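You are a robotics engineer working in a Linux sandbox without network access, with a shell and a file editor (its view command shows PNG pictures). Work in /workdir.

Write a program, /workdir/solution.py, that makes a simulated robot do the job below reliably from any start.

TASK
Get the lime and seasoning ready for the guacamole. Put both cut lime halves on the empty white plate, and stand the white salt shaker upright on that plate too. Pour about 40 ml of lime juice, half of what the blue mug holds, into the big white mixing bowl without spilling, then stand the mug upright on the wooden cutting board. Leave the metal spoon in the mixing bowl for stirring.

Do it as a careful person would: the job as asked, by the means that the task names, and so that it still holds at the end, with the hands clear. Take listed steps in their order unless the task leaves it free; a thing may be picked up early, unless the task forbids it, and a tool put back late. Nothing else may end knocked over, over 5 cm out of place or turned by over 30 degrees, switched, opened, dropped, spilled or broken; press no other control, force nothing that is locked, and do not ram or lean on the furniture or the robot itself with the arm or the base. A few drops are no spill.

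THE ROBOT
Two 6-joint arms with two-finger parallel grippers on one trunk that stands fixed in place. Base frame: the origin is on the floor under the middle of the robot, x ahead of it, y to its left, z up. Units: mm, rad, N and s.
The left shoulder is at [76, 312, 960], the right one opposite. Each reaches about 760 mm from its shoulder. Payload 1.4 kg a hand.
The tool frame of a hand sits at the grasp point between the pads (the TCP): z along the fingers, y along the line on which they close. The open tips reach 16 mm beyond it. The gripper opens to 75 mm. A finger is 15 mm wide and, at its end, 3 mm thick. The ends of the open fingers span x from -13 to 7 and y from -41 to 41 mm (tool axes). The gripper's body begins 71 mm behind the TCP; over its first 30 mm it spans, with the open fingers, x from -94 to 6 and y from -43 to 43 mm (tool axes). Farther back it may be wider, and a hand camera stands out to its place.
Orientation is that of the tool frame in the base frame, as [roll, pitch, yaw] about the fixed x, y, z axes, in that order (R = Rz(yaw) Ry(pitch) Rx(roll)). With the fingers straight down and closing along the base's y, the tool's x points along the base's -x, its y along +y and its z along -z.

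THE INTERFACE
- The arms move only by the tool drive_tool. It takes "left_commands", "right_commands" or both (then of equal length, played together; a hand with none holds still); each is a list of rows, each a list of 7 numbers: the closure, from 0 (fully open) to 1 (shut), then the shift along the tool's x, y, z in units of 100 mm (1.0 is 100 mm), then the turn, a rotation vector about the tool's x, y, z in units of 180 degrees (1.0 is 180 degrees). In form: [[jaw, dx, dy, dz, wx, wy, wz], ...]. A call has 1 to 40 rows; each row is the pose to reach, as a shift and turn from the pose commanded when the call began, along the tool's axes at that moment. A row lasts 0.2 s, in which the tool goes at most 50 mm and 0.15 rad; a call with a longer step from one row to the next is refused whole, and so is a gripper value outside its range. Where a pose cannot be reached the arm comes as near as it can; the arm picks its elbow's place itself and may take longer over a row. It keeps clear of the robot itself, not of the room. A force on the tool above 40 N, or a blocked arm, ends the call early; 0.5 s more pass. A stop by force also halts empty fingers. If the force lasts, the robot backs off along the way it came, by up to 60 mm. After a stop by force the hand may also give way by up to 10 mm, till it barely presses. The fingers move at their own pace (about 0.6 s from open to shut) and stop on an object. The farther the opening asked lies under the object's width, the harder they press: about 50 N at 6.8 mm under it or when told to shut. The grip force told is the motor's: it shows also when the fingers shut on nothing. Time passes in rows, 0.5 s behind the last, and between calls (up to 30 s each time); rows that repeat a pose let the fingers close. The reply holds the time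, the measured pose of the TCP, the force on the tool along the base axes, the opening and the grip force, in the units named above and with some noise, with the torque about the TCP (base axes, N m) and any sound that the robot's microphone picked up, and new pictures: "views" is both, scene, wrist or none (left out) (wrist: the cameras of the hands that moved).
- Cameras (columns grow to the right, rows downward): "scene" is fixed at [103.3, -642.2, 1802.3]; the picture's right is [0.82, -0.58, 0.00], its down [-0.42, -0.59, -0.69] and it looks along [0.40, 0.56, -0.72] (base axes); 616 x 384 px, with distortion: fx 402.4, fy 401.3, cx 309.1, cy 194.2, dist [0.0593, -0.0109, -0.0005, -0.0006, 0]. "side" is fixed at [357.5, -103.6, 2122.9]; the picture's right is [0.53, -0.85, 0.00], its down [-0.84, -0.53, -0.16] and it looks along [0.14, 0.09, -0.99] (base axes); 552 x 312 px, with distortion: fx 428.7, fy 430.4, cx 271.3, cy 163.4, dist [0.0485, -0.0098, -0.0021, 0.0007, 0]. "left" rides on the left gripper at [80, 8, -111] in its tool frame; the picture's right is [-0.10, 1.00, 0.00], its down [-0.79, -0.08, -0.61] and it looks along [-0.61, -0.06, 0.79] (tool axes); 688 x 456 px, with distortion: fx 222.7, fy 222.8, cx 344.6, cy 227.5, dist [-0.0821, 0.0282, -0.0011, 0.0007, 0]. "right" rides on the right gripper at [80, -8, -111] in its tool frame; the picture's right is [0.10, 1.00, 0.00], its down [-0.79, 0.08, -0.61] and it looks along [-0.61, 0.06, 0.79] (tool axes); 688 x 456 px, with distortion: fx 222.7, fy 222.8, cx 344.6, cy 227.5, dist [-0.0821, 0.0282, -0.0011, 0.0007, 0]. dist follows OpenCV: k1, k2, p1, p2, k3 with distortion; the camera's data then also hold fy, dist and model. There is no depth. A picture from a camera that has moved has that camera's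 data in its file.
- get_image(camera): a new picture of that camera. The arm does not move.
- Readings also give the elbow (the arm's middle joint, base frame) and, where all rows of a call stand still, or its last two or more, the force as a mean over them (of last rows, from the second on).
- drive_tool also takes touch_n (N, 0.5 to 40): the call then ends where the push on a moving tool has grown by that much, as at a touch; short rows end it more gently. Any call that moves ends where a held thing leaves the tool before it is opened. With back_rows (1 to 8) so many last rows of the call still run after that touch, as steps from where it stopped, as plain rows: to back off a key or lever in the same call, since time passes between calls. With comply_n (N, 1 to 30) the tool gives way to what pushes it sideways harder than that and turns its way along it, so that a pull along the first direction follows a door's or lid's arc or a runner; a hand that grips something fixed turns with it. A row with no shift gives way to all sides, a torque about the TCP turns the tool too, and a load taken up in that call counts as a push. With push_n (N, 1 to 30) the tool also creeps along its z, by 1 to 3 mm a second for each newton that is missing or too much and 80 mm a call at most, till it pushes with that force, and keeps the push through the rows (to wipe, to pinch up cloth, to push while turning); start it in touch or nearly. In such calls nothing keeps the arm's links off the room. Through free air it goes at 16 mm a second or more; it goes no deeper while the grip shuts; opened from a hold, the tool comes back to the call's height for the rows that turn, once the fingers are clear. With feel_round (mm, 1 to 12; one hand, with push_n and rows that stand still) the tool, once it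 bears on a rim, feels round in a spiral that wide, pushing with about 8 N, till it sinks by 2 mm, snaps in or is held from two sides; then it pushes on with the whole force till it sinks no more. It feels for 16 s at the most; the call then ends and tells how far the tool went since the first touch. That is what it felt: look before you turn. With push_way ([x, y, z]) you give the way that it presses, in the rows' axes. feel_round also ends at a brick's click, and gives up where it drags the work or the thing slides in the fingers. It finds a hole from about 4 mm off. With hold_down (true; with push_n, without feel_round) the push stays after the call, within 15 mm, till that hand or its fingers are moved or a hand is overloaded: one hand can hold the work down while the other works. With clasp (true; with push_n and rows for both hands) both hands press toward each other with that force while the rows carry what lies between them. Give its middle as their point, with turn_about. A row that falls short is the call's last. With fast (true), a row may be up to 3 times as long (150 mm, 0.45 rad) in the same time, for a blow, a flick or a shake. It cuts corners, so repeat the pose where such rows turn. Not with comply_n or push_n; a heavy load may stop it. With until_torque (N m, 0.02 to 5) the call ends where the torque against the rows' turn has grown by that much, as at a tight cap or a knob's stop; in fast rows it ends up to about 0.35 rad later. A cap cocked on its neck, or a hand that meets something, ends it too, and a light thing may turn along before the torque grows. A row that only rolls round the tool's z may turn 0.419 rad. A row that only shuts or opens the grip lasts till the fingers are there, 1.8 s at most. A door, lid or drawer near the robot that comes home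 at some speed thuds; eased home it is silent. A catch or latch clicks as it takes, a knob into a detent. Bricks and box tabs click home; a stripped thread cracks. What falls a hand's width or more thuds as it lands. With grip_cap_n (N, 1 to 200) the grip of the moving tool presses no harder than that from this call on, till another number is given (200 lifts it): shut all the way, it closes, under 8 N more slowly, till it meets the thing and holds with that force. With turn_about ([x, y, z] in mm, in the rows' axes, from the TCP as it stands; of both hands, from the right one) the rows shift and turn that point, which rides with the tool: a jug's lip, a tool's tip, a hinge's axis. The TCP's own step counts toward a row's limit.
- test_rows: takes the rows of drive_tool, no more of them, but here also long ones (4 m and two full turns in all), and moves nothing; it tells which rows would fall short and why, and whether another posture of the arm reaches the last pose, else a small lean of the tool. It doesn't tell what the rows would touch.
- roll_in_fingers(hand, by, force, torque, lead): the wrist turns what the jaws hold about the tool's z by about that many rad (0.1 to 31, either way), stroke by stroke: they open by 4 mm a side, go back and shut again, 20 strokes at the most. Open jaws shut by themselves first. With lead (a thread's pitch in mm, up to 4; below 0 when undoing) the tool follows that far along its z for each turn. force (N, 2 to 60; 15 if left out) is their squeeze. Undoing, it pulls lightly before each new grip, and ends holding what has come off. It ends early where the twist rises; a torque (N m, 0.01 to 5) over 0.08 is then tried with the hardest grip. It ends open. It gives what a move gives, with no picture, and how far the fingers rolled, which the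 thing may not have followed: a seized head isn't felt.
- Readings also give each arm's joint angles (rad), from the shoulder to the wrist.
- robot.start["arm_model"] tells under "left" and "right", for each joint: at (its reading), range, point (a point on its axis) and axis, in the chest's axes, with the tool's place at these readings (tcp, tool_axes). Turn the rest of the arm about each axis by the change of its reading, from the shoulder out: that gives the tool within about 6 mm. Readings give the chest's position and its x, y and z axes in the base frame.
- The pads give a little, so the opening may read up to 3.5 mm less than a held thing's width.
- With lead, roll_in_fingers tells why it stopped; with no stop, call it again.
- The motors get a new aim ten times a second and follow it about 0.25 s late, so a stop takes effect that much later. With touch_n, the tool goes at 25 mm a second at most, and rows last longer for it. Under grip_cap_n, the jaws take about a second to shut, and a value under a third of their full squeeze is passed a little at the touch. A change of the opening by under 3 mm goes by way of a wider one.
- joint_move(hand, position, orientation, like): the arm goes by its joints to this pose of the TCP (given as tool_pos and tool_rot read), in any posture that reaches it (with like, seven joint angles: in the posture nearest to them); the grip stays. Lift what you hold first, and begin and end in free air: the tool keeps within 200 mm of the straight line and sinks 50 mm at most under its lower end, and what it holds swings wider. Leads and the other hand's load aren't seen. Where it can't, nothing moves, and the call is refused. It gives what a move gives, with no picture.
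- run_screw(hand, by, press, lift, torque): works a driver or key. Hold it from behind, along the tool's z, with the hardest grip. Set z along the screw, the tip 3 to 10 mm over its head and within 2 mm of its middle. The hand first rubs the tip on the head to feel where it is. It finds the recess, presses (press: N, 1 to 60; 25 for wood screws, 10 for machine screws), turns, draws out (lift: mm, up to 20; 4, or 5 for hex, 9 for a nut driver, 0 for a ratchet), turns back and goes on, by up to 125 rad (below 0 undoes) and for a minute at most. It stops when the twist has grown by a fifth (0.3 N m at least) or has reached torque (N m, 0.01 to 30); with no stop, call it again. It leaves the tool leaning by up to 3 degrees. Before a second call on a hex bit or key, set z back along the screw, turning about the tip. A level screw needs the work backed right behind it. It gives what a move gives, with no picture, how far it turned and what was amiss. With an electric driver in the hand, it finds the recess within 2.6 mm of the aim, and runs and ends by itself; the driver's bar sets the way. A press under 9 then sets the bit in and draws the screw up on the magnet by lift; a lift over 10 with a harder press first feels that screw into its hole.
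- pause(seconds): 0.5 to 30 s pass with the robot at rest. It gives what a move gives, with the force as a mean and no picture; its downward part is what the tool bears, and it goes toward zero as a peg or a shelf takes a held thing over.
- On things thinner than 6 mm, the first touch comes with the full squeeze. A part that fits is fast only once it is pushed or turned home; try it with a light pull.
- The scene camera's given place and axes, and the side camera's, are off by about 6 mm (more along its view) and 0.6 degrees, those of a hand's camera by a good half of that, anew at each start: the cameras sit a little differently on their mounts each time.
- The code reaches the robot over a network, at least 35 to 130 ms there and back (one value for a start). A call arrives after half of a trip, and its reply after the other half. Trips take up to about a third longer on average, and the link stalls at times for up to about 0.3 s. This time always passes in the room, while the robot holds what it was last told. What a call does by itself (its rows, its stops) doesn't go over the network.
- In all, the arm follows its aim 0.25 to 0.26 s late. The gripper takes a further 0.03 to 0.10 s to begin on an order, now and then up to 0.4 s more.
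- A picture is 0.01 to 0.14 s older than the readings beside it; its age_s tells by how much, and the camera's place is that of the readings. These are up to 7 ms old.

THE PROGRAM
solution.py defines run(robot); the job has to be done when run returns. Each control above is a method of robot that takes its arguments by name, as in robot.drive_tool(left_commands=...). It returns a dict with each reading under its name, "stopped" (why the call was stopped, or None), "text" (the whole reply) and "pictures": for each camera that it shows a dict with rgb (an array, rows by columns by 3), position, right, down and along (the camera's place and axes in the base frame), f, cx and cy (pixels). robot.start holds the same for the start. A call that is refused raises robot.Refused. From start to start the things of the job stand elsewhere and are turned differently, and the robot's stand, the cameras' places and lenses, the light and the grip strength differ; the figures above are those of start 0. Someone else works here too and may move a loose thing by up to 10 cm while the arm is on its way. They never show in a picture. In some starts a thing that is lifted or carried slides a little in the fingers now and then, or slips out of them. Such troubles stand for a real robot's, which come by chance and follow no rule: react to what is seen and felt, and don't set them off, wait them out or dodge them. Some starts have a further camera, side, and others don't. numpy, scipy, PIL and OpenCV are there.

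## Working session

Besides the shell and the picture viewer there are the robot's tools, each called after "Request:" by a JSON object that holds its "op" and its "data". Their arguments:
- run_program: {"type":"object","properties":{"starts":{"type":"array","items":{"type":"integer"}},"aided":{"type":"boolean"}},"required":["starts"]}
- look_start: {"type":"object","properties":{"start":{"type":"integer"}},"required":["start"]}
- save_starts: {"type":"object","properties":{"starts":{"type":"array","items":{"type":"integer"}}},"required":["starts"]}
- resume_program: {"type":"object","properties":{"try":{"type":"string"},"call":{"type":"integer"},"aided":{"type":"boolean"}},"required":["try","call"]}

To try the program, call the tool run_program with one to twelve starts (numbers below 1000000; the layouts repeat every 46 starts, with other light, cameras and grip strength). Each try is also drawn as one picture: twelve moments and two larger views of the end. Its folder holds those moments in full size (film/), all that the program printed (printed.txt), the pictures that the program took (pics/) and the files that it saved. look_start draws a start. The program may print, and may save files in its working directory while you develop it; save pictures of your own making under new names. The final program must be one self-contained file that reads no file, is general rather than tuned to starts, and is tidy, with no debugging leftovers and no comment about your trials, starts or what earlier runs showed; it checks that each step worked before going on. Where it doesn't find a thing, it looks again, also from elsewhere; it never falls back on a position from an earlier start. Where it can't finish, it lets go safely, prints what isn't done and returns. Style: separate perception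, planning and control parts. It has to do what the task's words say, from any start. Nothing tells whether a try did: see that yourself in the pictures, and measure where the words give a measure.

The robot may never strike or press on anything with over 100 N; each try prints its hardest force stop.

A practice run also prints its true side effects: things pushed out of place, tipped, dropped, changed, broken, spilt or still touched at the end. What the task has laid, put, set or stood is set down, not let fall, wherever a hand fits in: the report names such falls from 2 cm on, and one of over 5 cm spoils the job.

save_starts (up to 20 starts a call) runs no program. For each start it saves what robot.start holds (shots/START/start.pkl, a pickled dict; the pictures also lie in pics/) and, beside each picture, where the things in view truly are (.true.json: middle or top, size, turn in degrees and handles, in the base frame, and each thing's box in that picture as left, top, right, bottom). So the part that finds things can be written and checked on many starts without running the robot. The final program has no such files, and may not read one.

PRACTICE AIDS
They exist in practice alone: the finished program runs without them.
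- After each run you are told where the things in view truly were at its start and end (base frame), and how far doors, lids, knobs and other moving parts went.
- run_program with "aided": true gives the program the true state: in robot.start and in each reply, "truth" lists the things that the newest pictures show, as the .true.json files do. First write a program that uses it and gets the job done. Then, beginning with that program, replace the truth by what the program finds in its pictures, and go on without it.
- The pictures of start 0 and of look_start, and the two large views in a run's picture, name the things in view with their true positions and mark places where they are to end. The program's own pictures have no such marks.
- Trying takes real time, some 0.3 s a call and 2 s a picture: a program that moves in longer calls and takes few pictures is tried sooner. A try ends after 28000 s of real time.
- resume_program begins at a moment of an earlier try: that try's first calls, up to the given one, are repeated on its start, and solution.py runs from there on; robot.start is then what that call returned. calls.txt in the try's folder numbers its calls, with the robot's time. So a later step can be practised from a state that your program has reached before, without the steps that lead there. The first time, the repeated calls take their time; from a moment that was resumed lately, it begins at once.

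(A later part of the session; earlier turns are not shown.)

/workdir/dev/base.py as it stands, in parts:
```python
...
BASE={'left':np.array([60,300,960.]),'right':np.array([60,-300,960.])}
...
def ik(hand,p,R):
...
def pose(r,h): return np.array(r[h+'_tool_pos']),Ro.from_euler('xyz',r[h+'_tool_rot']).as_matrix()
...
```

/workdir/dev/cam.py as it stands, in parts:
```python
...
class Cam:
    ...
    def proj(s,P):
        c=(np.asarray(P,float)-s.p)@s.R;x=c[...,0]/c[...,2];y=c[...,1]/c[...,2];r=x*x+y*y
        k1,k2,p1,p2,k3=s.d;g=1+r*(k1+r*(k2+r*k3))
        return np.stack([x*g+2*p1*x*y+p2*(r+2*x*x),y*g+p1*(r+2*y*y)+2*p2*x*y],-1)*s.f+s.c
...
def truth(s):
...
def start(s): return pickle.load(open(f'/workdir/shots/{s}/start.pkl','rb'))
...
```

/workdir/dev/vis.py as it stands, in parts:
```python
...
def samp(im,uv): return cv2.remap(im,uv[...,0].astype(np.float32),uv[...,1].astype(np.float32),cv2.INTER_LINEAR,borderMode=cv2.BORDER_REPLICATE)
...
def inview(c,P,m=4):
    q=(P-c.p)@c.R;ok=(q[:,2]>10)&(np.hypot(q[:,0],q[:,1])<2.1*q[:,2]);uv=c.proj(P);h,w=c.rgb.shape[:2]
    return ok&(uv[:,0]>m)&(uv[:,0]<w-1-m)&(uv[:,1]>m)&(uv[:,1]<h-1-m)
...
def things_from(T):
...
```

```bash
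cd /workdir; cat dev/base.py; cat dev/cam.py; cat dev/vis.py; cat dev/mont.py; cat dev/e2.py
```

```text
import numpy as np, pickle, time
from scipy.spatial.transform import Rotation as Ro
np.set_printoptions(precision=2,suppress=True,linewidth=200)
def rv(v): return Ro.from_rotvec(v).as_matrix()
def logr(R): return Ro.from_matrix(R).as_rotvec()
def Rz(a): return rv([0,0,a])
def Ry(a): return rv([0,a,0])
def Rx(a): return rv([a,0,0])
DOWN=np.diag([-1.,1,-1])
D=np.pi/180
def toolR(az,pitch,roll=0,side=0):
    """az: heading; pitch: lean forward from straight down; roll about the tool z"""
    return Rz(az)@Rx(side)@Ry(-pitch)@DOWN@Rz(roll)
BASE={'left':np.array([60,300,960.]),'right':np.array([60,-300,960.])}
L1,L2,L3,L4,OFF=264.,np.hypot(245,60),74.,166.3,44.
BEND=np.arctan2(60,245)
LO=np.array([-2.583,-1.536,0.035,-1.536,0.035,-2.059]);HI=np.array([3.019,2.059,3.054,1.536,3.107,2.059])
def ik(hand,p,R):
    p=np.asarray(p,float);R=np.asarray(R,float)
    sg=1 if hand=='right' else -1
    x,z=R[...,0],R[...,2]
    w=p-L4*z-OFF*x-BASE[hand]
    az=np.arctan2(w[...,1],w[...,0])
    e=np.stack([np.cos(az),np.sin(az),0*az],-1);n=np.stack([-np.sin(az),np.cos(az),0*az],-1)
    zl=(z*n).sum(-1);el=np.arctan2(z[...,2],(z*e).sum(-1))
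    r=np.hypot(w[...,0],w[...,1])-20-L3*np.cos(el);h=w[...,2]-L3*np.sin(el)
    d=np.hypot(r,h)
    c=np.clip((d*d-L1**2-L2**2)/(2*L1*L2),-1,1);b=np.arccos(c)
    a1=np.arctan2(h,r)+np.arctan2(L2*np.sin(b),L1+L2*np.cos(b))
    q2=np.pi/2-a1;q3=b+BEND;q4=a1-b-BEND-el
    up=np.stack([-np.sin(el)*e[...,0],-np.sin(el)*e[...,1],np.cos(el)],-1)
    y0=np.cross(z,-up)
    q6=np.arctan2((x*y0).sum(-1),-(x*up).sum(-1))
    q=np.stack([sg*az,q2,q3,q4,np.pi/2-sg*np.arcsin(np.clip(zl,-1,1)),sg*q6],-1)
    return q,L1+L2-d
def fk(hand,q):
    sg=1 if hand=='right' else -1
    R=Rz(sg*q[0]);p=BASE[hand]+R@[20,0,0];pts=[p]
    R=R@Ry(q[1]);p=p+R@[0,0,264];pts.append(p)
    R=R@Ry(q[2]-np.pi/2);p=p+R@[245,0,60];pts.append(p)
    R=R@Ry(q[3]);p=p+R@[74,0,0];pts.append(p)
    R=R@Rz(-sg*(q[4]-np.pi/2))@Rx(sg*q[5]);p=p+R@[L4,0,-OFF]
    return p,R@np.array([[0,0,1],[0,1,0],[-1,0,0.]]),pts
def pose(r,h): return np.array(r[h+'_tool_pos']),Ro.from_euler('xyz',r[h+'_tool_rot']).as_matrix()
def joints(r,h): return np.array(r[h+'_joint angles'])[[0,1,3,4,5,6]]
class Bot:
    def __init__(s,robot):
        s.robot=robot;s.r=robot.start;s.log=[]
        s.cmd={h:pose(s.r,h) for h in BASE};s.jaw={h:0. for h in BASE}
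    def rec(s,r,tag=''):
        s.r=r;s.log.append((tag,r,dict(s.cmd)));return r
    def save(s): pickle.dump(s.log,open('log.pkl','wb'))
    def go(s,h,p,R=None,jaw=None,step=30,astep=0.12,hold=1,views='none',tag='',**kw):
        p0,R0=s.cmd[h];p=np.array(p0 if p is None else p,float);R=R0 if R is None else R
        if jaw is not None:s.jaw[h]=jaw
        w=logr(R0.T@R);d=R0.T@(p-p0)
        n=int(max(1,np.ceil(np.linalg.norm(d)/step),np.ceil(np.linalg.norm(w)/astep)))
        if n+hold>40:
            s.go(h,(p+p0)/2,R0@rv(w/2),jaw,step,astep,0,**kw);return s.go(h,p,R,jaw,step,astep,hold,views,tag,**kw)
        rows=[[s.jaw[h],*(d*min(1,k/n)/100),*(w*min(1,k/n)/np.pi)] for k in range(1,n+1+hold)]
        r=s.robot.drive_tool(**{h+'_commands':[[float(v) for v in x] for x in rows]},views=views,**kw)
        s.cmd[h]=(p,R);pm,Rm=pose(r,h)
        print(f"{tag} t={r['t']} {h} at {pm} err {pm-p} {logr(Rm@R.T)/D} F {r[h+'_force']} T {r[h+'_torque']} w {r[h+'_width']} g {r[h+'_gripper_force']} stop {r['stopped']}")
        if r['stopped']: s.cmd[h]=(pm,Rm);print(r['text'])
        return s.rec(r,tag)
    def pic(s,cam,tag=''):
        return s.rec(s.robot.get_image(camera=cam),tag)
import numpy as np,cv2,pickle,json
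from base import *
class Cam:
    def __init__(s,pic):
        s.p=np.array(pic['position'],float)
        U,_,V=np.linalg.svd(np.c_[pic['right'],pic['down'],pic['along']]);s.R=U@V
        s.f=np.array([pic['f'],pic.get('fy',pic['f'])]);s.c=np.array([pic['cx'],pic['cy']]);s.d=np.array(pic.get('dist',[0]*5),float)
        s.rgb=pic['rgb'];s.bgr=np.ascontiguousarray(s.rgb[...,::-1])
    def proj(s,P):
        c=(np.asarray(P,float)-s.p)@s.R;x=c[...,0]/c[...,2];y=c[...,1]/c[...,2];r=x*x+y*y
        k1,k2,p1,p2,k3=s.d;g=1+r*(k1+r*(k2+r*k3))
        return np.stack([x*g+2*p1*x*y+p2*(r+2*x*x),y*g+p1*(r+2*y*y)+2*p2*x*y],-1)*s.f+s.c
    def ray(s,uv):
        K=np.array([[s.f[0],0,s.c[0]],[0,s.f[1],s.c[1]],[0,0,1]])
        n=cv2.undistortPointsIter(np.asarray(uv,float).reshape(-1,1,2),K,s.d,None,None,(3,50,1e-9)).reshape(-1,2)
        return np.c_[n,np.ones(len(n))]@s.R.T
    def onz(s,uv,z):
        d=s.ray(uv);return s.p+d*((z-s.p[2])/d[:,2:])
def truth(s):
    T={}
    import glob
    for f in glob.glob(f'/workdir/shots/{s}/pics/*.true.json'):
        for t in json.load(open(f))['things']:
            if 'centre' in t:T[(t['name'],tuple(t['centre']))]=t
    o={}
    for (n,c),t in sorted(T.items()):o.setdefault(n,[]).append(t)
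    return o
def start(s): return pickle.load(open(f'/workdir/shots/{s}/start.pkl','rb'))
def ortho(cam,x0,x1,y0,y1,z,res=1.):
    X,Y=np.meshgrid(np.arange(x1,x0,-res),np.arange(y1,y0,-res),indexing='ij')
    uv=cam.proj(np.stack([X,Y,X*0+z],-1)).astype(np.float32)
    return cv2.remap(cam.bgr,uv[...,0],uv[...,1],cv2.INTER_CUBIC)
from cam import *
from scipy.spatial import ConvexHull
from scipy.ndimage import map_coordinates
def unit(v): v=np.asarray(v,float);return v/np.linalg.norm(v,axis=-1,keepdims=True)
class Solid:
    def __init__(s,pts):
        H=ConvexHull(pts);s.planes=H.equations;s.pts=H.points[H.vertices]
        f,k=np.nonzero(H.neighbors>np.arange(len(H.neighbors))[:,None])
        s.faces=np.c_[f,H.neighbors[f,k]]
        s.ends=H.points[np.c_[H.simplices[f,(k+1)%3],H.simplices[f,(k+2)%3]]]
        s.walls=np.unique(H.equations.round(4),axis=0)
        s.mid=s.pts.mean(0);s.radius=np.linalg.norm(s.pts-s.mid,axis=1).max()
    def outline(s,eye,gap):
        front=s.planes[:,:3]@eye+s.planes[:,3]>0
        e=s.ends[front[s.faces[:,0]]!=front[s.faces[:,1]]]
        if not len(e):return np.zeros((0,3)),np.zeros((0,3))
        n=np.ceil(np.linalg.norm(e[:,1]-e[:,0],axis=1)/3).astype(int);i=np.repeat(np.arange(len(e)),n)
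        t=(np.arange(n.sum())-np.repeat(np.cumsum(n)-n,n)+.5)/n[i]
        d=e[i,1]-e[i,0];P=e[i,0]+d*t[:,None];ray=P-eye
        N=np.cross(ray,d);L=np.linalg.norm(N,axis=1)/n[i]/(ray*ray).sum(1)
        N=unit(N);N*=np.sign(((P-s.mid)*N).sum(1))[:,None]
        a=unit(s.mid-eye);b=unit(np.cross(a,[.3,.5,.8]));o=np.argsort(np.arctan2(ray@b,ray@np.cross(a,b)))
        c=np.cumsum(L[o]);k=o[np.unique(np.searchsorted(c,np.arange(gap/2,c[-1],gap)))]
        return P[k],N[k]
    def hides(s,eye,P,grow=0.):
        out=np.zeros(len(P),bool);d=P-eye
        t=np.clip((d@(s.mid-eye))/(d*d).sum(1),0,1)
        near=np.linalg.norm(eye+d*t[:,None]-s.mid,axis=1)<s.radius+2*grow
        a=s.walls[:,:3]@eye+s.walls[:,3]-grow;b=d[near]@s.walls[:,:3].T
        t=-a/np.where(np.abs(b)<1e-9,1e-9,b)
        t0=np.where(b<0,t,0).max(1,initial=0);t1=np.where(b>=0,t,1).min(1,initial=1)
        out[near]=t0<t1;return out
def lathe(prof,n=48):
    a=np.arange(n)*2*np.pi/n
    return Solid(np.vstack([np.c_[r*np.cos(a),r*np.sin(a),a*0+z] for r,z in prof]))
def box(x,y,z): return Solid(np.array([[a,b,c] for a in x for b in y for c in z],float))
PROF={'bowl':[(55,0),(72,12),(88,32),(100,56),(107,80),(110,94),(109,96)],'plate':[(60,0),(99,18),(99,20)],'mug':[(36,0),(39,4),(39,94),(38,95)],
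 'salt':[(19,0),(20,2),(20,82),(17,89),(10,91)],'lime':[(7,0),(16,6),(22,14),(25,22),(25.5,27)]}
SH={k:lathe(v) for k,v in PROF.items()};SH['board']=box((-188.5,188.5),(-257.5,257.5),(0,20))
FING=[(6,0,16),(6,3,16),(-5,0,16),(-5,3,16),(-55,0,-45),(-55,15,-45),(6,0,-71),(6,24,-62),(-90,0,-71),(-90,20,-71)]
def grip_solids(w):
    return [Solid(np.array(FING)*[1,sg,1]+[0,sg*w/2,0]) for sg in(-1,1)]+[box((-94,8),(-50,50),(-101,-64)),box((-78,-10),(-32,32),(-200,-101))]
CH={'board':((1,-1,0),.1,.45),'white':((-1,0,1),-.75,-.15),'mug':((-1,0,1),-.7,.3),'lime':((-2,3,-1),.1,.8),'finger':((-2,-.5,1.5),-7,-3)}
KIND={'board':'board','bowl':'white','plate':'white','salt':'white','mug':'mug','lime':'lime'}
def maps(rgb):
    im=cv2.GaussianBlur(rgb.astype(np.float32),(0,0),.7);l=np.log(im+6)
    M={k:np.clip((l@np.float32(w)-a)/(b-a),0,1) for k,(w,a,b) in CH.items()};M['rgb']=im;return M
def samp(im,uv): return cv2.remap(im,uv[...,0].astype(np.float32),uv[...,1].astype(np.float32),cv2.INTER_LINEAR,borderMode=cv2.BORDER_REPLICATE)
def edges(M,kind,uv,n,W):
    k=3;t=np.arange(-W-k,W+k+1.);pr=samp(M[kind],uv[:,None]+t[:,None]*n[:,None])
    c=np.cumsum(np.c_[np.zeros(len(pr)),pr],1);i=np.arange(k,len(t)-k)
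    resp=((c[:,i]-c[:,i-k])-(c[:,i+k+1]-c[:,i+1]))/k
    j=(np.minimum(resp,.5+.1*resp)*np.exp(-.5*(t[i]/W)**2)).argmax(1);st=resp[np.arange(len(j)),j];off=t[i][j]
    tt=np.arange(-2.5,2.6,.5);pr=samp(M['rgb'],uv[:,None]+(off[:,None]+tt)[...,None]*n[:,None])
    g=np.linalg.norm(pr[:,2:]-pr[:,:-2],axis=2);g=np.maximum(g-.7*g.max(1,keepdims=True),0)+1e-9
    return off+(g@tt[1:-1])/g.sum(1),st
def proj_n(c,P,N):
    uv=c.proj(P);J=np.stack([c.proj(P+e*.05)-uv for e in np.eye(3)],-1)/.05
    T=np.cross(N,P-c.p);t=unit(np.einsum('nij,nj->ni',J,T));n=np.c_[t[:,1],-t[:,0]]
    g=np.einsum('ni,nij->nj',n,J);sg=np.sign((g*N).sum(1))[:,None]
    return uv,n*sg,g*sg
def inview(c,P,m=4):
    q=(P-c.p)@c.R;ok=(q[:,2]>10)&(np.hypot(q[:,0],q[:,1])<2.1*q[:,2]);uv=c.proj(P);h,w=c.rgb.shape[:2]
    return ok&(uv[:,0]>m)&(uv[:,0]<w-1-m)&(uv[:,1]>m)&(uv[:,1]<h-1-m)
def contours(c,things,blockers,gap=5):
    o=[]
    for name,(kind,p,R) in things.items():
        P,N=SH[kind].outline(R.T@(c.p-p),gap/c.f[0]);P=P@R.T+p;N=N@R.T
        k=inview(c,P);P,N=P[k],N[k]
        for S,q,Q,grow in [(SH[k2],q,Q,1.5) for n2,(k2,q,Q) in things.items() if n2!=name and k2!='board']+blockers:
            k=~S.hides(Q.T@(c.p-q),(P-q)@Q,grow);P,N=P[k],N[k]
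        if len(P):o.append((name,kind,P,N))
    return o
def things_from(T):
    T=[dict(t,centre=[float(v) for v in t['centre']]) for t in T if 'centre' in t]
    th={};K={'cutting board':'board','mixing bowl':'bowl','side plate':'plate','salt shaker':'salt','mug':'mug','lime half':'lime'}
    for t in T:
        if t['name'] in K and 'centre' in t:
            k=K[t['name']];th[k+('2' if k in th else '')]=(k,np.r_[t['centre'][:2],t['foot_top_z'][0]],Rz(1*D) if k=='board' else np.eye(3))
            if k=='mug':th[k][1][:2]-=19*np.array([np.cos(t['yaw']*D),np.sin(t['yaw']*D)])
    if 'board' not in th:th['board']=('board',th['bowl'][1]+[-86,-30,-20],Rz(1*D))
    return th
def coarse(c,M,C,span=(9,9,6),step=1.):
    P=np.vstack([x[2] for x in C]);N=np.vstack([x[3] for x in C]);kinds=np.concatenate([[KIND[x[1]]]*len(x[2]) for x in C])
    uv,n,g=proj_n(c,P,N);J=-np.cross(P-c.p,g)@c.R;W=60;t=np.arange(-W,W+1.);resp=np.zeros((len(P),len(t)),np.float32)
    for k in set(kinds):
        i=kinds==k;pr=samp(M[k],uv[i][:,None]+t[:,None]*n[i][:,None])
        resp[i]=np.clip(cv2.filter2D(pr,-1,np.float32([[1,1,1,1,0,-1,-1,-1,-1]])/4),-.1,.5)
    G=np.stack(np.meshgrid(*[np.arange(-s,s+.1,step) for s in span],indexing='ij'),-1).reshape(-1,3)*D
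    sc=resp[np.arange(len(P)),np.clip(np.rint(G@J.T).astype(int)+W,0,2*W)].sum(1)
    c.R=c.R@rv(G[sc.argmax()])
def fit_cam(c,M,things,blk,sig=(15,6*D)):
    p0,R0=c.p.copy(),c.R.copy()
    for W in (0,0,12,8,5,3,3,3):
        C=contours(c,things,blk(c))
        if W==0: coarse(c,M,C,(8,8,5));continue
        Js,rs,ws=[],[],[];dbg=[]
        for name,kind,P,N in C:
            uv,n,g=proj_n(c,P,N);off,st=edges(M,KIND[kind],uv,n,W)
            Js.append(-np.c_[g,np.cross(P-c.p,g)]);rs.append(off);ws.append(st>.12);dbg.append((name,P,uv,n,off,st,g))
        J,r,w=np.vstack(Js),np.concatenate(rs),np.concatenate(ws)*1.
        x0=np.r_[c.p-p0,logr(c.R@R0.T)];Pi=np.diag(np.repeat(sig,3)**-2.);dx=np.zeros(6)
        for it in range(5):
            ww=w/(1+((r-J@dx)/(W/4))**2)**2/4;H=(J.T*ww)@J+Pi;dx=np.linalg.solve(H,(J.T*ww)@r-Pi@x0)
        c.p=c.p+dx[:3];c.R=rv(dx[3:])@c.R
    return dbg,np.sqrt(np.diag(np.linalg.inv(H))),np.mean((np.abs(r)<1.2)&(w>0))
def draw(c,dbg,k=2):
    im=cv2.resize(c.bgr,None,fx=k,fy=k,interpolation=cv2.INTER_CUBIC)
    for name,P,uv,n,off,st,g in dbg:
        for a,b,o,s in zip(uv,n,off,st):
            cv2.circle(im,tuple(((a+.5)*k).astype(int)),1,(255,0,255) if s<.12 else (0,255,0) if abs(o)<1.2 else (0,0,255),-1)
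    return im
OUTL=[[(6,0,16),(6,3.1,16),(6,8.6,-13),(6,25,-52)],[(-3.6,0,16),(-36.6,0,-30)]]
def finger_pts(w):
    P=[];N=[]
    for sg in(-1,1):
        for line,nn in zip(OUTL,(1,-1)):
            L=np.array(line,float)
            for a,b in zip(L,L[1:]):
                n=int(np.ceil(np.linalg.norm(b-a)/3));q=(a+(b-a)*((np.arange(n)+.5)/n)[:,None]+[0,w/2,0])*[1,sg,1]
                P.append(q);N.append(np.tile(np.r_[(b-a)*[1,sg,1],sg*nn],(n,1)))
    return np.vstack(P),np.vstack(N)
def fit_mount(c,M,w,corr=0):
    """c in the tool frame"""
    p0,R0=c.p.copy(),c.R.copy();P,T=finger_pts(w)
    Pi=np.zeros((6,6));Pi[:3,:3]=R0@np.diag(np.array([2.5,2.5,6])**-2)@R0.T;Pi[3:,3:]=np.eye(3)/(.25*D)**2
    for W in(12,8,5,3,3):
        N=unit(np.cross(P-c.p,T[:,:3]));N*=np.sign(N[:,1]*T[:,3]+N[:,2]*(np.abs(T[:,2])<.1)*9)[:,None]
        uv,n,g=proj_n(c,P,N);uv=uv+n*np.reshape(corr,(-1,1));r,st=edges(M,'finger',uv,n,W);J=-np.c_[g,np.cross(P-c.p,g)];dx=np.zeros(6);x0=np.r_[c.p-p0,logr(c.R@R0.T)]
        for it in range(5):
            ww=(st>.06)/(1+((r-J@dx)/(W/4))**2)**2;H=(J.T*ww)@J+Pi;dx=np.linalg.solve(H,(J.T*ww)@r-Pi@x0)
        c.p=c.p+dx[:3];c.R=rv(dx[3:])@c.R
    return [('f',P,uv,n,r,st*2,g)],np.r_[R0.T@(c.p-p0),R0.T@logr(c.R@R0.T)/D]
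import sys,cv2,numpy as np
def mont(files,cols,scale=1,out='dev/m.png',labels=None):
    ims=[cv2.imread(f) if isinstance(f,str) else f for f in files]
    ims=[cv2.resize(i,None,fx=scale,fy=scale,interpolation=cv2.INTER_CUBIC if scale>1 else cv2.INTER_AREA) for i in ims]
    h=max(i.shape[0] for i in ims);w=max(i.shape[1] for i in ims)
    rows=(len(ims)+cols-1)//cols
    M=np.zeros((rows*h,cols*w,3),np.uint8)
    for k,i in enumerate(ims):
        r,c=divmod(k,cols);M[r*h:r*h+i.shape[0],c*w:c*w+i.shape[1]]=i
        lab=labels[k] if labels else (files[k][-28:] if isinstance(files[k],str) else '')
        cv2.putText(M,str(lab),(c*w+3,r*h+14),0,0.45,(0,255,255),1)
    cv2.imwrite(out,M)
if __name__=='__main__':
    mont(sys.argv[4:],int(sys.argv[2]),float(sys.argv[3]),sys.argv[1])
def ok(h,p,R,m=6):
    q,s=ik(h,np.array(p,float),R);return s>m and (q>LO+.05).all() and (q<HI-.05).all()
def run(robot):
    b=Bot(robot)
    T={}
    for t in robot.start['truth']:
        if 'centre' in t:T[t['name']]=np.array(t['centre'])
    off=T['mixing bowl']-[710,-10,983]
    rng=np.random.default_rng(int(abs(T['mug'].sum())))
    home={'right':[270,-380,1130],'left':[270,380,1130]}
    for h in BASE:
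        p,R=b.cmd[h]
        if p[2]<1000:b.go(h,[p[0]-10,p[1],990],toolR(0,(10 if p[0]<330 else 30)*D))
        b.go(h,home[h],toolR(0,35*D),views='wrist')
    for h in BASE:
        n=0
        while n<11:
            tgt=off+[rng.uniform(380,700),rng.uniform(-430,200),rng.uniform(1090,1150)]
            if (tgt[1]<-170 and h=='left') or (tgt[1]>170 and h=='right'):continue
            az=np.arctan2(*(tgt-BASE[h])[1::-1])
            roll,side=(rng.uniform(-70,70)*D,rng.uniform(-25,25)*D) if n%3==2 else (0,0)
            for pitch in range(20,80,5):
                R=toolR(az,pitch*D,roll,side)
                if ok(h,tgt,R,10):break
            else: continue
            if (tgt+R@[80,0,-111])[2]<1075:continue
            p0,R0=b.cmd[h];w=logr(R0.T@R)
            if not all(ok(h,p0+(tgt-p0)*k,R0@rv(w*k),3) for k in np.linspace(0.1,1,10)):continue
            b.go(h,tgt,R,views='wrist',step=40,hold=2);n+=1
        b.go(h,home[h],toolR(0,35*D),views='both',step=40)
    b.pic('side')
    b.save()
```

```bash
cd /workdir; ls runs/005_start0/pics | head -80 | tr '\n' ' '; cat dev/sp1.py; cat dev/s4.py; cat shots/0/pics/*scene.true.json | head -c 1500; rm -f dev/m.png; python3 dev/mont.py dev/m.png 2 1.2 shots/0/pics/000_scene.png shots/0/pics/000_side.png $(ls runs/005_start0/pics/*left.png | sed -n 2p) $(ls runs/005_start0/pics/*right.png | sed -n 2p)
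```

```text
000_left.json 000_left.png 000_right.json 000_right.png 000_scene.json 000_scene.png 000_side.json 000_side.png 001_left.json 001_left.png 003_right.json 003_right.png 005_left.json 005_left.png 006_left.json 006_left.png 008_left.json 008_left.png 009_left.json 009_left.png 010_left.json 010_left.png 012_left.json 012_left.png 013_left.json 013_left.png 015_left.json 015_left.png 016_left.json 016_left.png 017_left.json 017_left.png 019_left.json 019_left.png 020_left.json 020_left.png 020_scene.json 020_scene.png 021_right.json 021_right.png 022_right.json 022_right.png 023_right.json 023_right.png 025_right.json 025_right.png 026_right.json 026_right.png 027_right.json 027_right.png 029_right.json 029_right.png 030_right.json 030_right.png 032_right.json 032_right.png 033_right.json 033_right.png 035_right.json 035_right.png 036_right.json 036_right.png 036_scene.json 036_scene.png 037_side.json 037_side.png from vis import *
from mont import mont
res,_=pickle.load(open('s4.pkl','rb'));out=pickle.load(open('s3.pkl','rb'))
ims=[];V=[]
for s in (0,9,15,36):
  t=truth(s)['spoon'][0];c0=np.array(t['centre']);Rs=Rz(t['yaw']*D);L=pickle.load(open(f'../runs/005_start{s}/log.pkl','rb'))
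  for h in BASE:
    pics=[r for tag,r,cmd in L if h in r.get('pictures',{})];Z=[z for z in res if z[0]==s and z[1]==h]
    for r,z,o in zip(pics,Z,out[s,h]):
        c=Cam(r['pictures'][h]);mp=o[4].T@(o[8]-o[3]);mR=o[4].T@o[9];c.p=z[3]+z[4]@mp;c.R=z[4]@mR
        E=c0+np.array([[-95,0,0],[95,0,0]])@Rs.T
        if inview(c,E).all() and c.proj(E)[:,1].max()<250:V.append((np.linalg.norm(c.p-c0),s,c,c0,Rs,np.array(t['handles'][0])))
V.sort(key=lambda v:v[0])
for d,s,c,c0,Rs,hd in V[:8]:
    X,Y=np.meshgrid(np.arange(-110,110,.25),np.arange(-35,35,.25));P=c0+np.stack([X,Y,X*0],-1)@Rs.T;uv=c.proj(P).astype(np.float32)
    im=cv2.remap(c.bgr,uv[...,0],uv[...,1],cv2.INTER_CUBIC)
    for x in range(-100,101,20):cv2.line(im,((x+110)*4,136),((x+110)*4,144),(0,255,255))
    ims.append((im,f"{s} eye {(Rs.T@(c.p-c0)).round()} handle {(Rs.T@(hd-c0)).round()}"))
mont([i[0] for i in ims],2,1,'m.png',[i[1] for i in ims])
import vis,collections
from vis import *
from scipy.optimize import least_squares
out=pickle.load(open('s3.pkl','rb'));V=[]
for s in (0,9,15,36):
  th=things_from([t for l in truth(s).values() for t in l])
  L=pickle.load(open(f'../runs/005_start{s}/log.pkl','rb'))
  for h in BASE:
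    pics=[r for tag,r,cmd in L if h in r.get('pictures',{})]
    for r,(q,p,R,pt,Rt,sd,qq,dbg,cp,cR) in zip(pics,out[s,h]):
        c=Cam(r['pictures'][h]);c.p,c.R=cp,cR;V.append((s,h,q,c,maps(c.rgb),th,Rt.T@(cp-pt),Rt.T@cR,grip_solids(r[h+'_width'])))
PROF['bowl']=[(55,0),(70,7),(83,20),(94,38),(103,60),(108,80),(110,94),(109,96)]
for it in range(3):
    for k in PROF:SH[k]=lathe(PROF[k])
    S=collections.defaultdict(list);res=[]
    for s,h,q,c,M,th,mp,mR,G in V:
        blk=lambda c:[(g,c.p-c.R@mR.T@mp,c.R@mR.T,3) for g in G]
        dbg,sd,qq=fit_cam(c,M,th,blk);Rt=c.R@mR.T;res.append((s,h,q,c.p-Rt@mp,Rt,sd,qq))
        for name,P,uv,n,off,st,g in dbg:
            off,st=edges(M,KIND[th[name][0]],uv,n,6)
            gn=np.linalg.norm(g,axis=1);N=g/gn[:,None];k=(st>.15)&(gn>.6)
            S[th[name][0]].append(np.c_[np.hypot(N[:,0],N[:,1]),N[:,2],((P-th[name][1])*N).sum(1)+off/gn][k])
    print('quality',np.mean([r[-1] for r in res]))
    for k in PROF:
        A=np.vstack(S[k]);p0=np.array(PROF[k],float)
        def f(x):
            p=p0+x.reshape(-1,2);return np.r_[(A[:,:2]@p.T).max(1)-A[:,2],x*.5,(p[0,1])*30]
        x=least_squares(f,np.zeros(p0.size),loss='cauchy',f_scale=.7);PROF[k]=(p0+x.x.reshape(-1,2)).round(1).tolist();print(k,len(A),np.median(np.abs(x.fun)).round(2),PROF[k]) if it==2 else 0
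pickle.dump((res,PROF),open('s4.pkl','wb'))
{"time_s": 0.0, "things": [{"name": "lime half", "centre": [618.0, -184.0, 948.0], "size": [51.0, 51.0, 27.0], "yaw": -180.0, "tilt": 0, "foot_top_z": [935.0, 962.0], "box": [359, 228, 378, 246]}, {"name": "side plate", "top": [637.0, -434.0, 921.0], "size": [117.0, 117.0], "yaw": -87.0}, {"name": "lime half", "centre": [554.0, -178.0, 948.0], "size": [51.0, 51.0, 27.0], "yaw": -140.0, "tilt": 0, "foot_top_z": [935.0, 962.0], "box": [339, 237, 358, 256]}, {"name": "salt shaker", "centre": [752.0, -193.0, 980.0], "size": [40.0, 40.0, 91.0], "yaw": -82.0, "tilt": 0, "foot_top_z": [935.0, 1026.0], "box": [399, 196, 420, 227]}, {"name": "mug", "centre": [480.0, -12.0, 982.0], "size": [116.0, 78.0, 95.0], "yaw": 75.0, "tilt": 0, "foot_top_z": [935.0, 1030.0], "handles": [[494.0, 40.0, 990.0]], "box": [275, 193, 306, 239]}, {"name": "mixing bowl", "centre": [710.0, -10.0, 983.0], "size": [220.0, 220.0, 96.0], "yaw": 180.0, "tilt": 0, "foot_top_z": [935.0, 1031.0], "box": [317, 143, 395, 208]}, {"name": "cutting board", "top": [624.0, -40.0, 935.0], "size": [340.0, 480.0], "yaw": 180.0}, {"name": "spoon", "centre": [612.0, 166.0, 944.0], "size": [189.0, 39.0, 18.0], "yaw": 176.0, "tilt": 0, "foot_top_z": [935.0, 953.0], "handles": [[638.0, 164.0, 943.0]], "box": [266, 160, 319, 181]}, {"name": "red onion", "centre": [430.0, 600.0, 948.0], "size": [75.0, 75.0, 65.0], "yaw": 180.0, "tilt": 0, "foot_top_z": [915.0, 980.0], "box": [172, 109, 194, 130]}, {"name": "dishwasher start button
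```

View /workdir/dev/m.png

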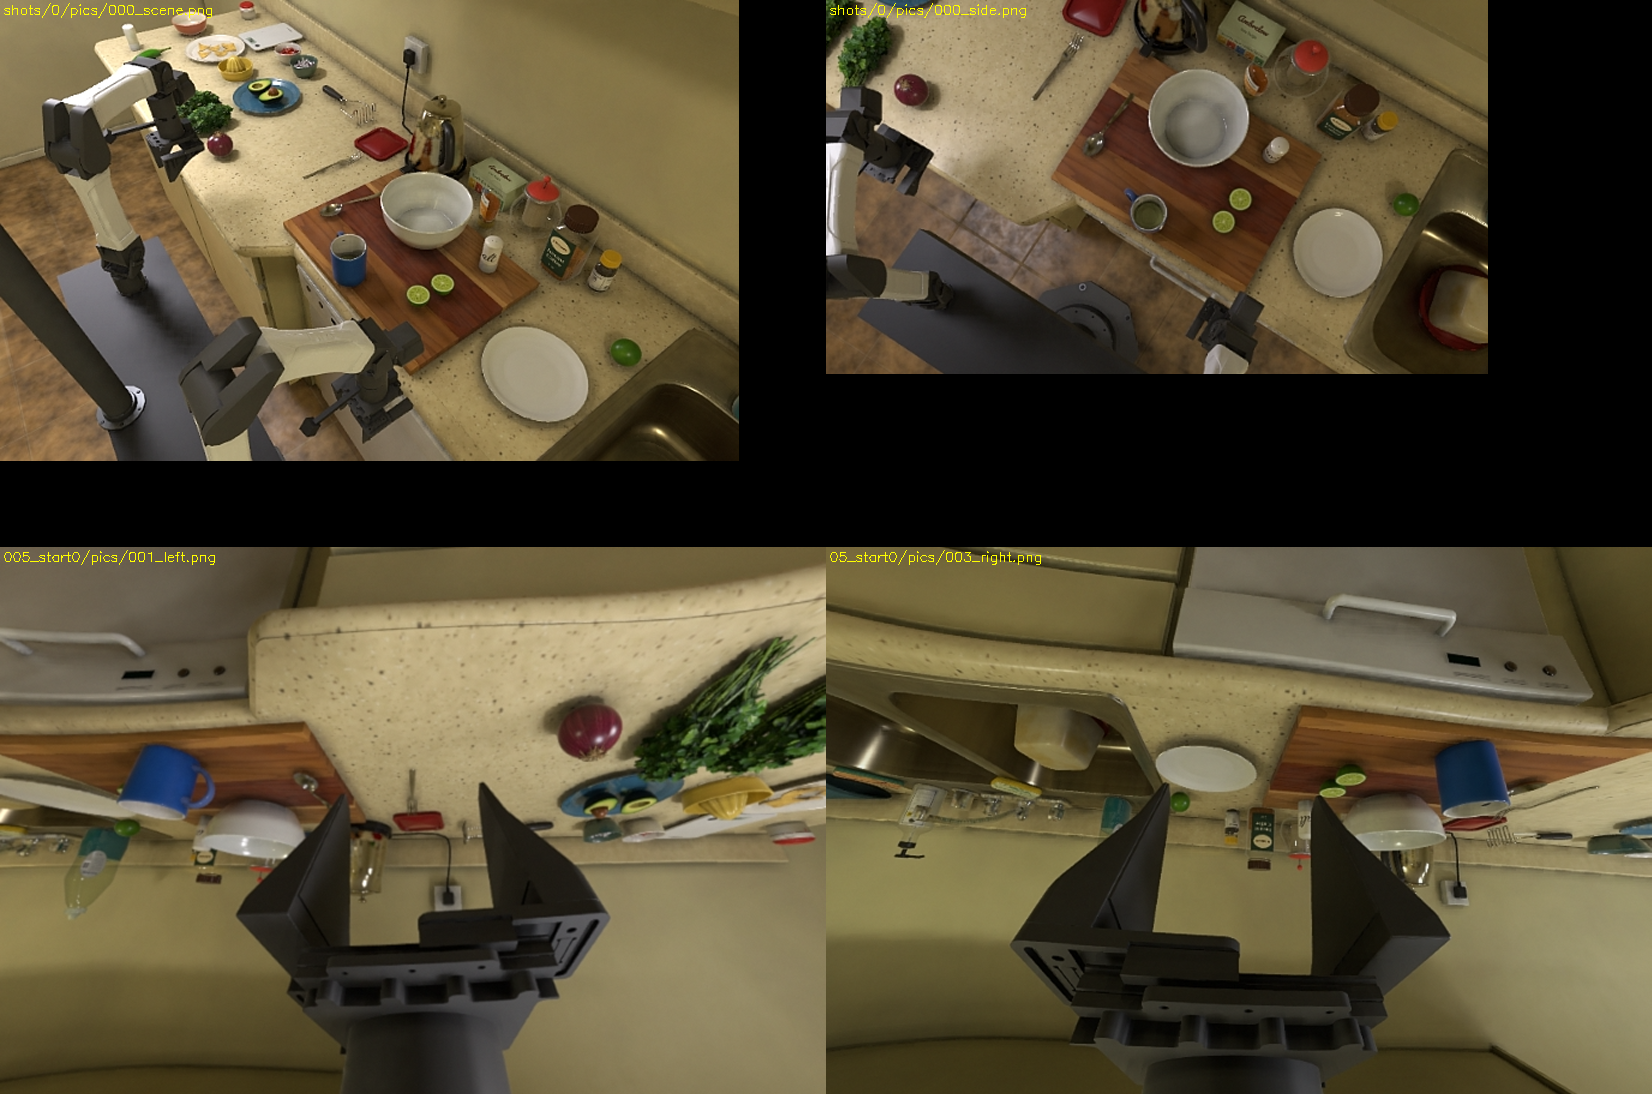

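```bash
cd /workdir/dev; cat > col.py <<'E'
from vis import *
rows=[]
for s in range(60):
    st=start(s);T=truth(s);th=things_from([t for l in T.values() for t in l])
    for cn in('scene','side'):
        c=Cam(st['pictures'][cn]);l=np.log(cv2.GaussianBlur(c.rgb.astype(np.float32),(0,0),.7)+6);rng=np.random.default_rng(0)
        def med(P):
            P=P[inview(c,P)]
            if len(P)<5:return [np.nan]*3
            v=samp(l,c.proj(P)[None])[0];return [np.median(v[:,0]-v[:,1]),np.median(v[:,2]-v[:,1]),np.median(v[:,1])]
        r=lambda p,a,b:p+np.c_[rng.uniform(-a,a,300),rng.uniform(-b,b,300),np.zeros(300)]
        b=th['board'][1]
        rows.append(med(r(th['plate'][1]+[0,0,5],40,40))+med(r(th['bowl'][1]+[0,0,96],50,50))+med(r(b+[-60,0,20],110,240))+med(r(b+[-100,330,0],90,50))+[np.median(l[...,0]-l[...,1]),np.median(l[...,2]-l[...,1]),np.median(l[...,1])] if 'plate' in th else [np.nan]*15)
R=np.array(rows)
print('plate u v L | bowl | wood | counter | whole')
for q in(0,5,50,95,100):print(q,np.nanpercentile(R,q,axis=0))
print(np.nanstd(R[:,:3]-R[:,9:12],axis=0),np.nanmean(R[:,:3]-R[:,9:12],axis=0),np.nanstd(R[:,:3]-R[:,12:],axis=0))
E
python3 col.py; python3 - <<'E'
import pickle
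s=pickle.load(open('/workdir/shots/0/start.pkl','rb'))
print({k:v for k,v in s['pictures']['left'].items() if k!='rgb'}); print(s['left_tool_pos'],s['left_tool_rot'],s.keys())
E
```

```text
plate u v L | bowl | wood | counter | whole
0 [-0.03 -0.23  4.81 -0.06 -0.29  4.69  0.23 -0.65  3.86  0.02 -0.38  3.91  0.02 -0.49  4.3 ]
5 [ 0.   -0.21  4.89 -0.04 -0.25  4.79  0.39 -0.56  3.94  0.05 -0.35  4.97  0.07 -0.47  4.43]
50 [ 0.05 -0.18  5.05  0.02 -0.15  4.95  0.45 -0.47  4.12  0.09 -0.31  5.17  0.12 -0.43  4.61]
95 [ 0.08 -0.14  5.23  0.06 -0.06  5.12  0.49 -0.35  4.38  0.13 -0.25  5.35  0.16 -0.36  4.78]
100 [ 0.11 -0.11  5.33  0.08 -0.03  5.23  0.53 -0.23  4.58  0.15 -0.17  5.48  0.17 -0.32  4.97]
[0.01 0.02 0.13] [-0.04  0.12 -0.1 ] [0.01 0.03 0.08]
{'position': array([ 157.3,  469.1, 1144.6]), 'right': array([0.0928, 0.9957, 0.0029]), 'down': array([ 0.7801, -0.0745,  0.6213]), 'along': array([ 0.6187, -0.0555, -0.7836]), 'f': 222.7, 'cx': 344.6, 'cy': 227.5, 'fy': 222.8, 'dist': array([-0.0821,  0.0282, -0.0011,  0.0007,  0.    ]), 'model': 'radial', 'age_s': 0.038}
[238.9, 462.1, 1034.0] [3.14, 0.01, -3.138] dict_keys(['stopped', 'text', 't', 'left_tool_pos', 'left_tool_rot', 'left_force', 'left_torque', 'left_width', 'left_gripper_force', 'left_joint angles', 'left_elbow', 'right_tool_pos', 'right_tool_rot', 'right_force', 'right_torque', 'right_width', 'right_gripper_force', 'right_joint angles', 'right_elbow', 'chest position', 'chest axes', 'pictures', 'arm_model'])
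```

```bash
cd /workdir/dev; cat > fr.py <<'E'
from cam import *
for h in BASE:
  A=[]
  for s in (0,9,15,36):
    L=[x for x in pickle.load(open(f'../runs/005_start{s}/log.pkl','rb')) if h+'_tool_pos' in x[1]]
    prev=None
    for tag,r,cmd in L:
        qc,_=ik(h,*cmd[h]);qm,_=ik(h,*pose(r,h))
        if prev is not None and np.abs(qc-prev).max()>.05:A.append(np.r_[qc-prev,qm-qc,s])
        prev=qc
  A=np.array(A)
  for j in range(6):
    up=A[A[:,j]>.05,6+j]/D;dn=A[A[:,j]<-.05,6+j]/D
    print(h,j+1,'up %.2f+-%.2f  down %.2f+-%.2f'%(up.mean(),up.std(),dn.mean(),dn.std()))
E
python3 fr.py
```

```text
left 1 up -0.13+-0.17  down 0.13+-0.17
left 2 up -0.51+-0.60  down 0.36+-0.55
left 3 up 0.03+-0.65  down 0.29+-1.22
left 4 up -0.46+-0.57  down 0.19+-0.61
left 5 up -0.21+-0.24  down 0.26+-0.15
left 6 up -0.22+-0.23  down 0.26+-0.19
right 1 up -0.16+-0.17  down 0.15+-0.27
right 2 up -0.58+-0.47  down 0.31+-0.46
right 3 up 0.16+-0.78  down 0.27+-0.86
right 4 up -0.37+-0.34  down 0.23+-0.59
right 5 up -0.20+-0.34  down 0.26+-0.25
right 6 up -0.23+-0.22  down 0.23+-0.28
```

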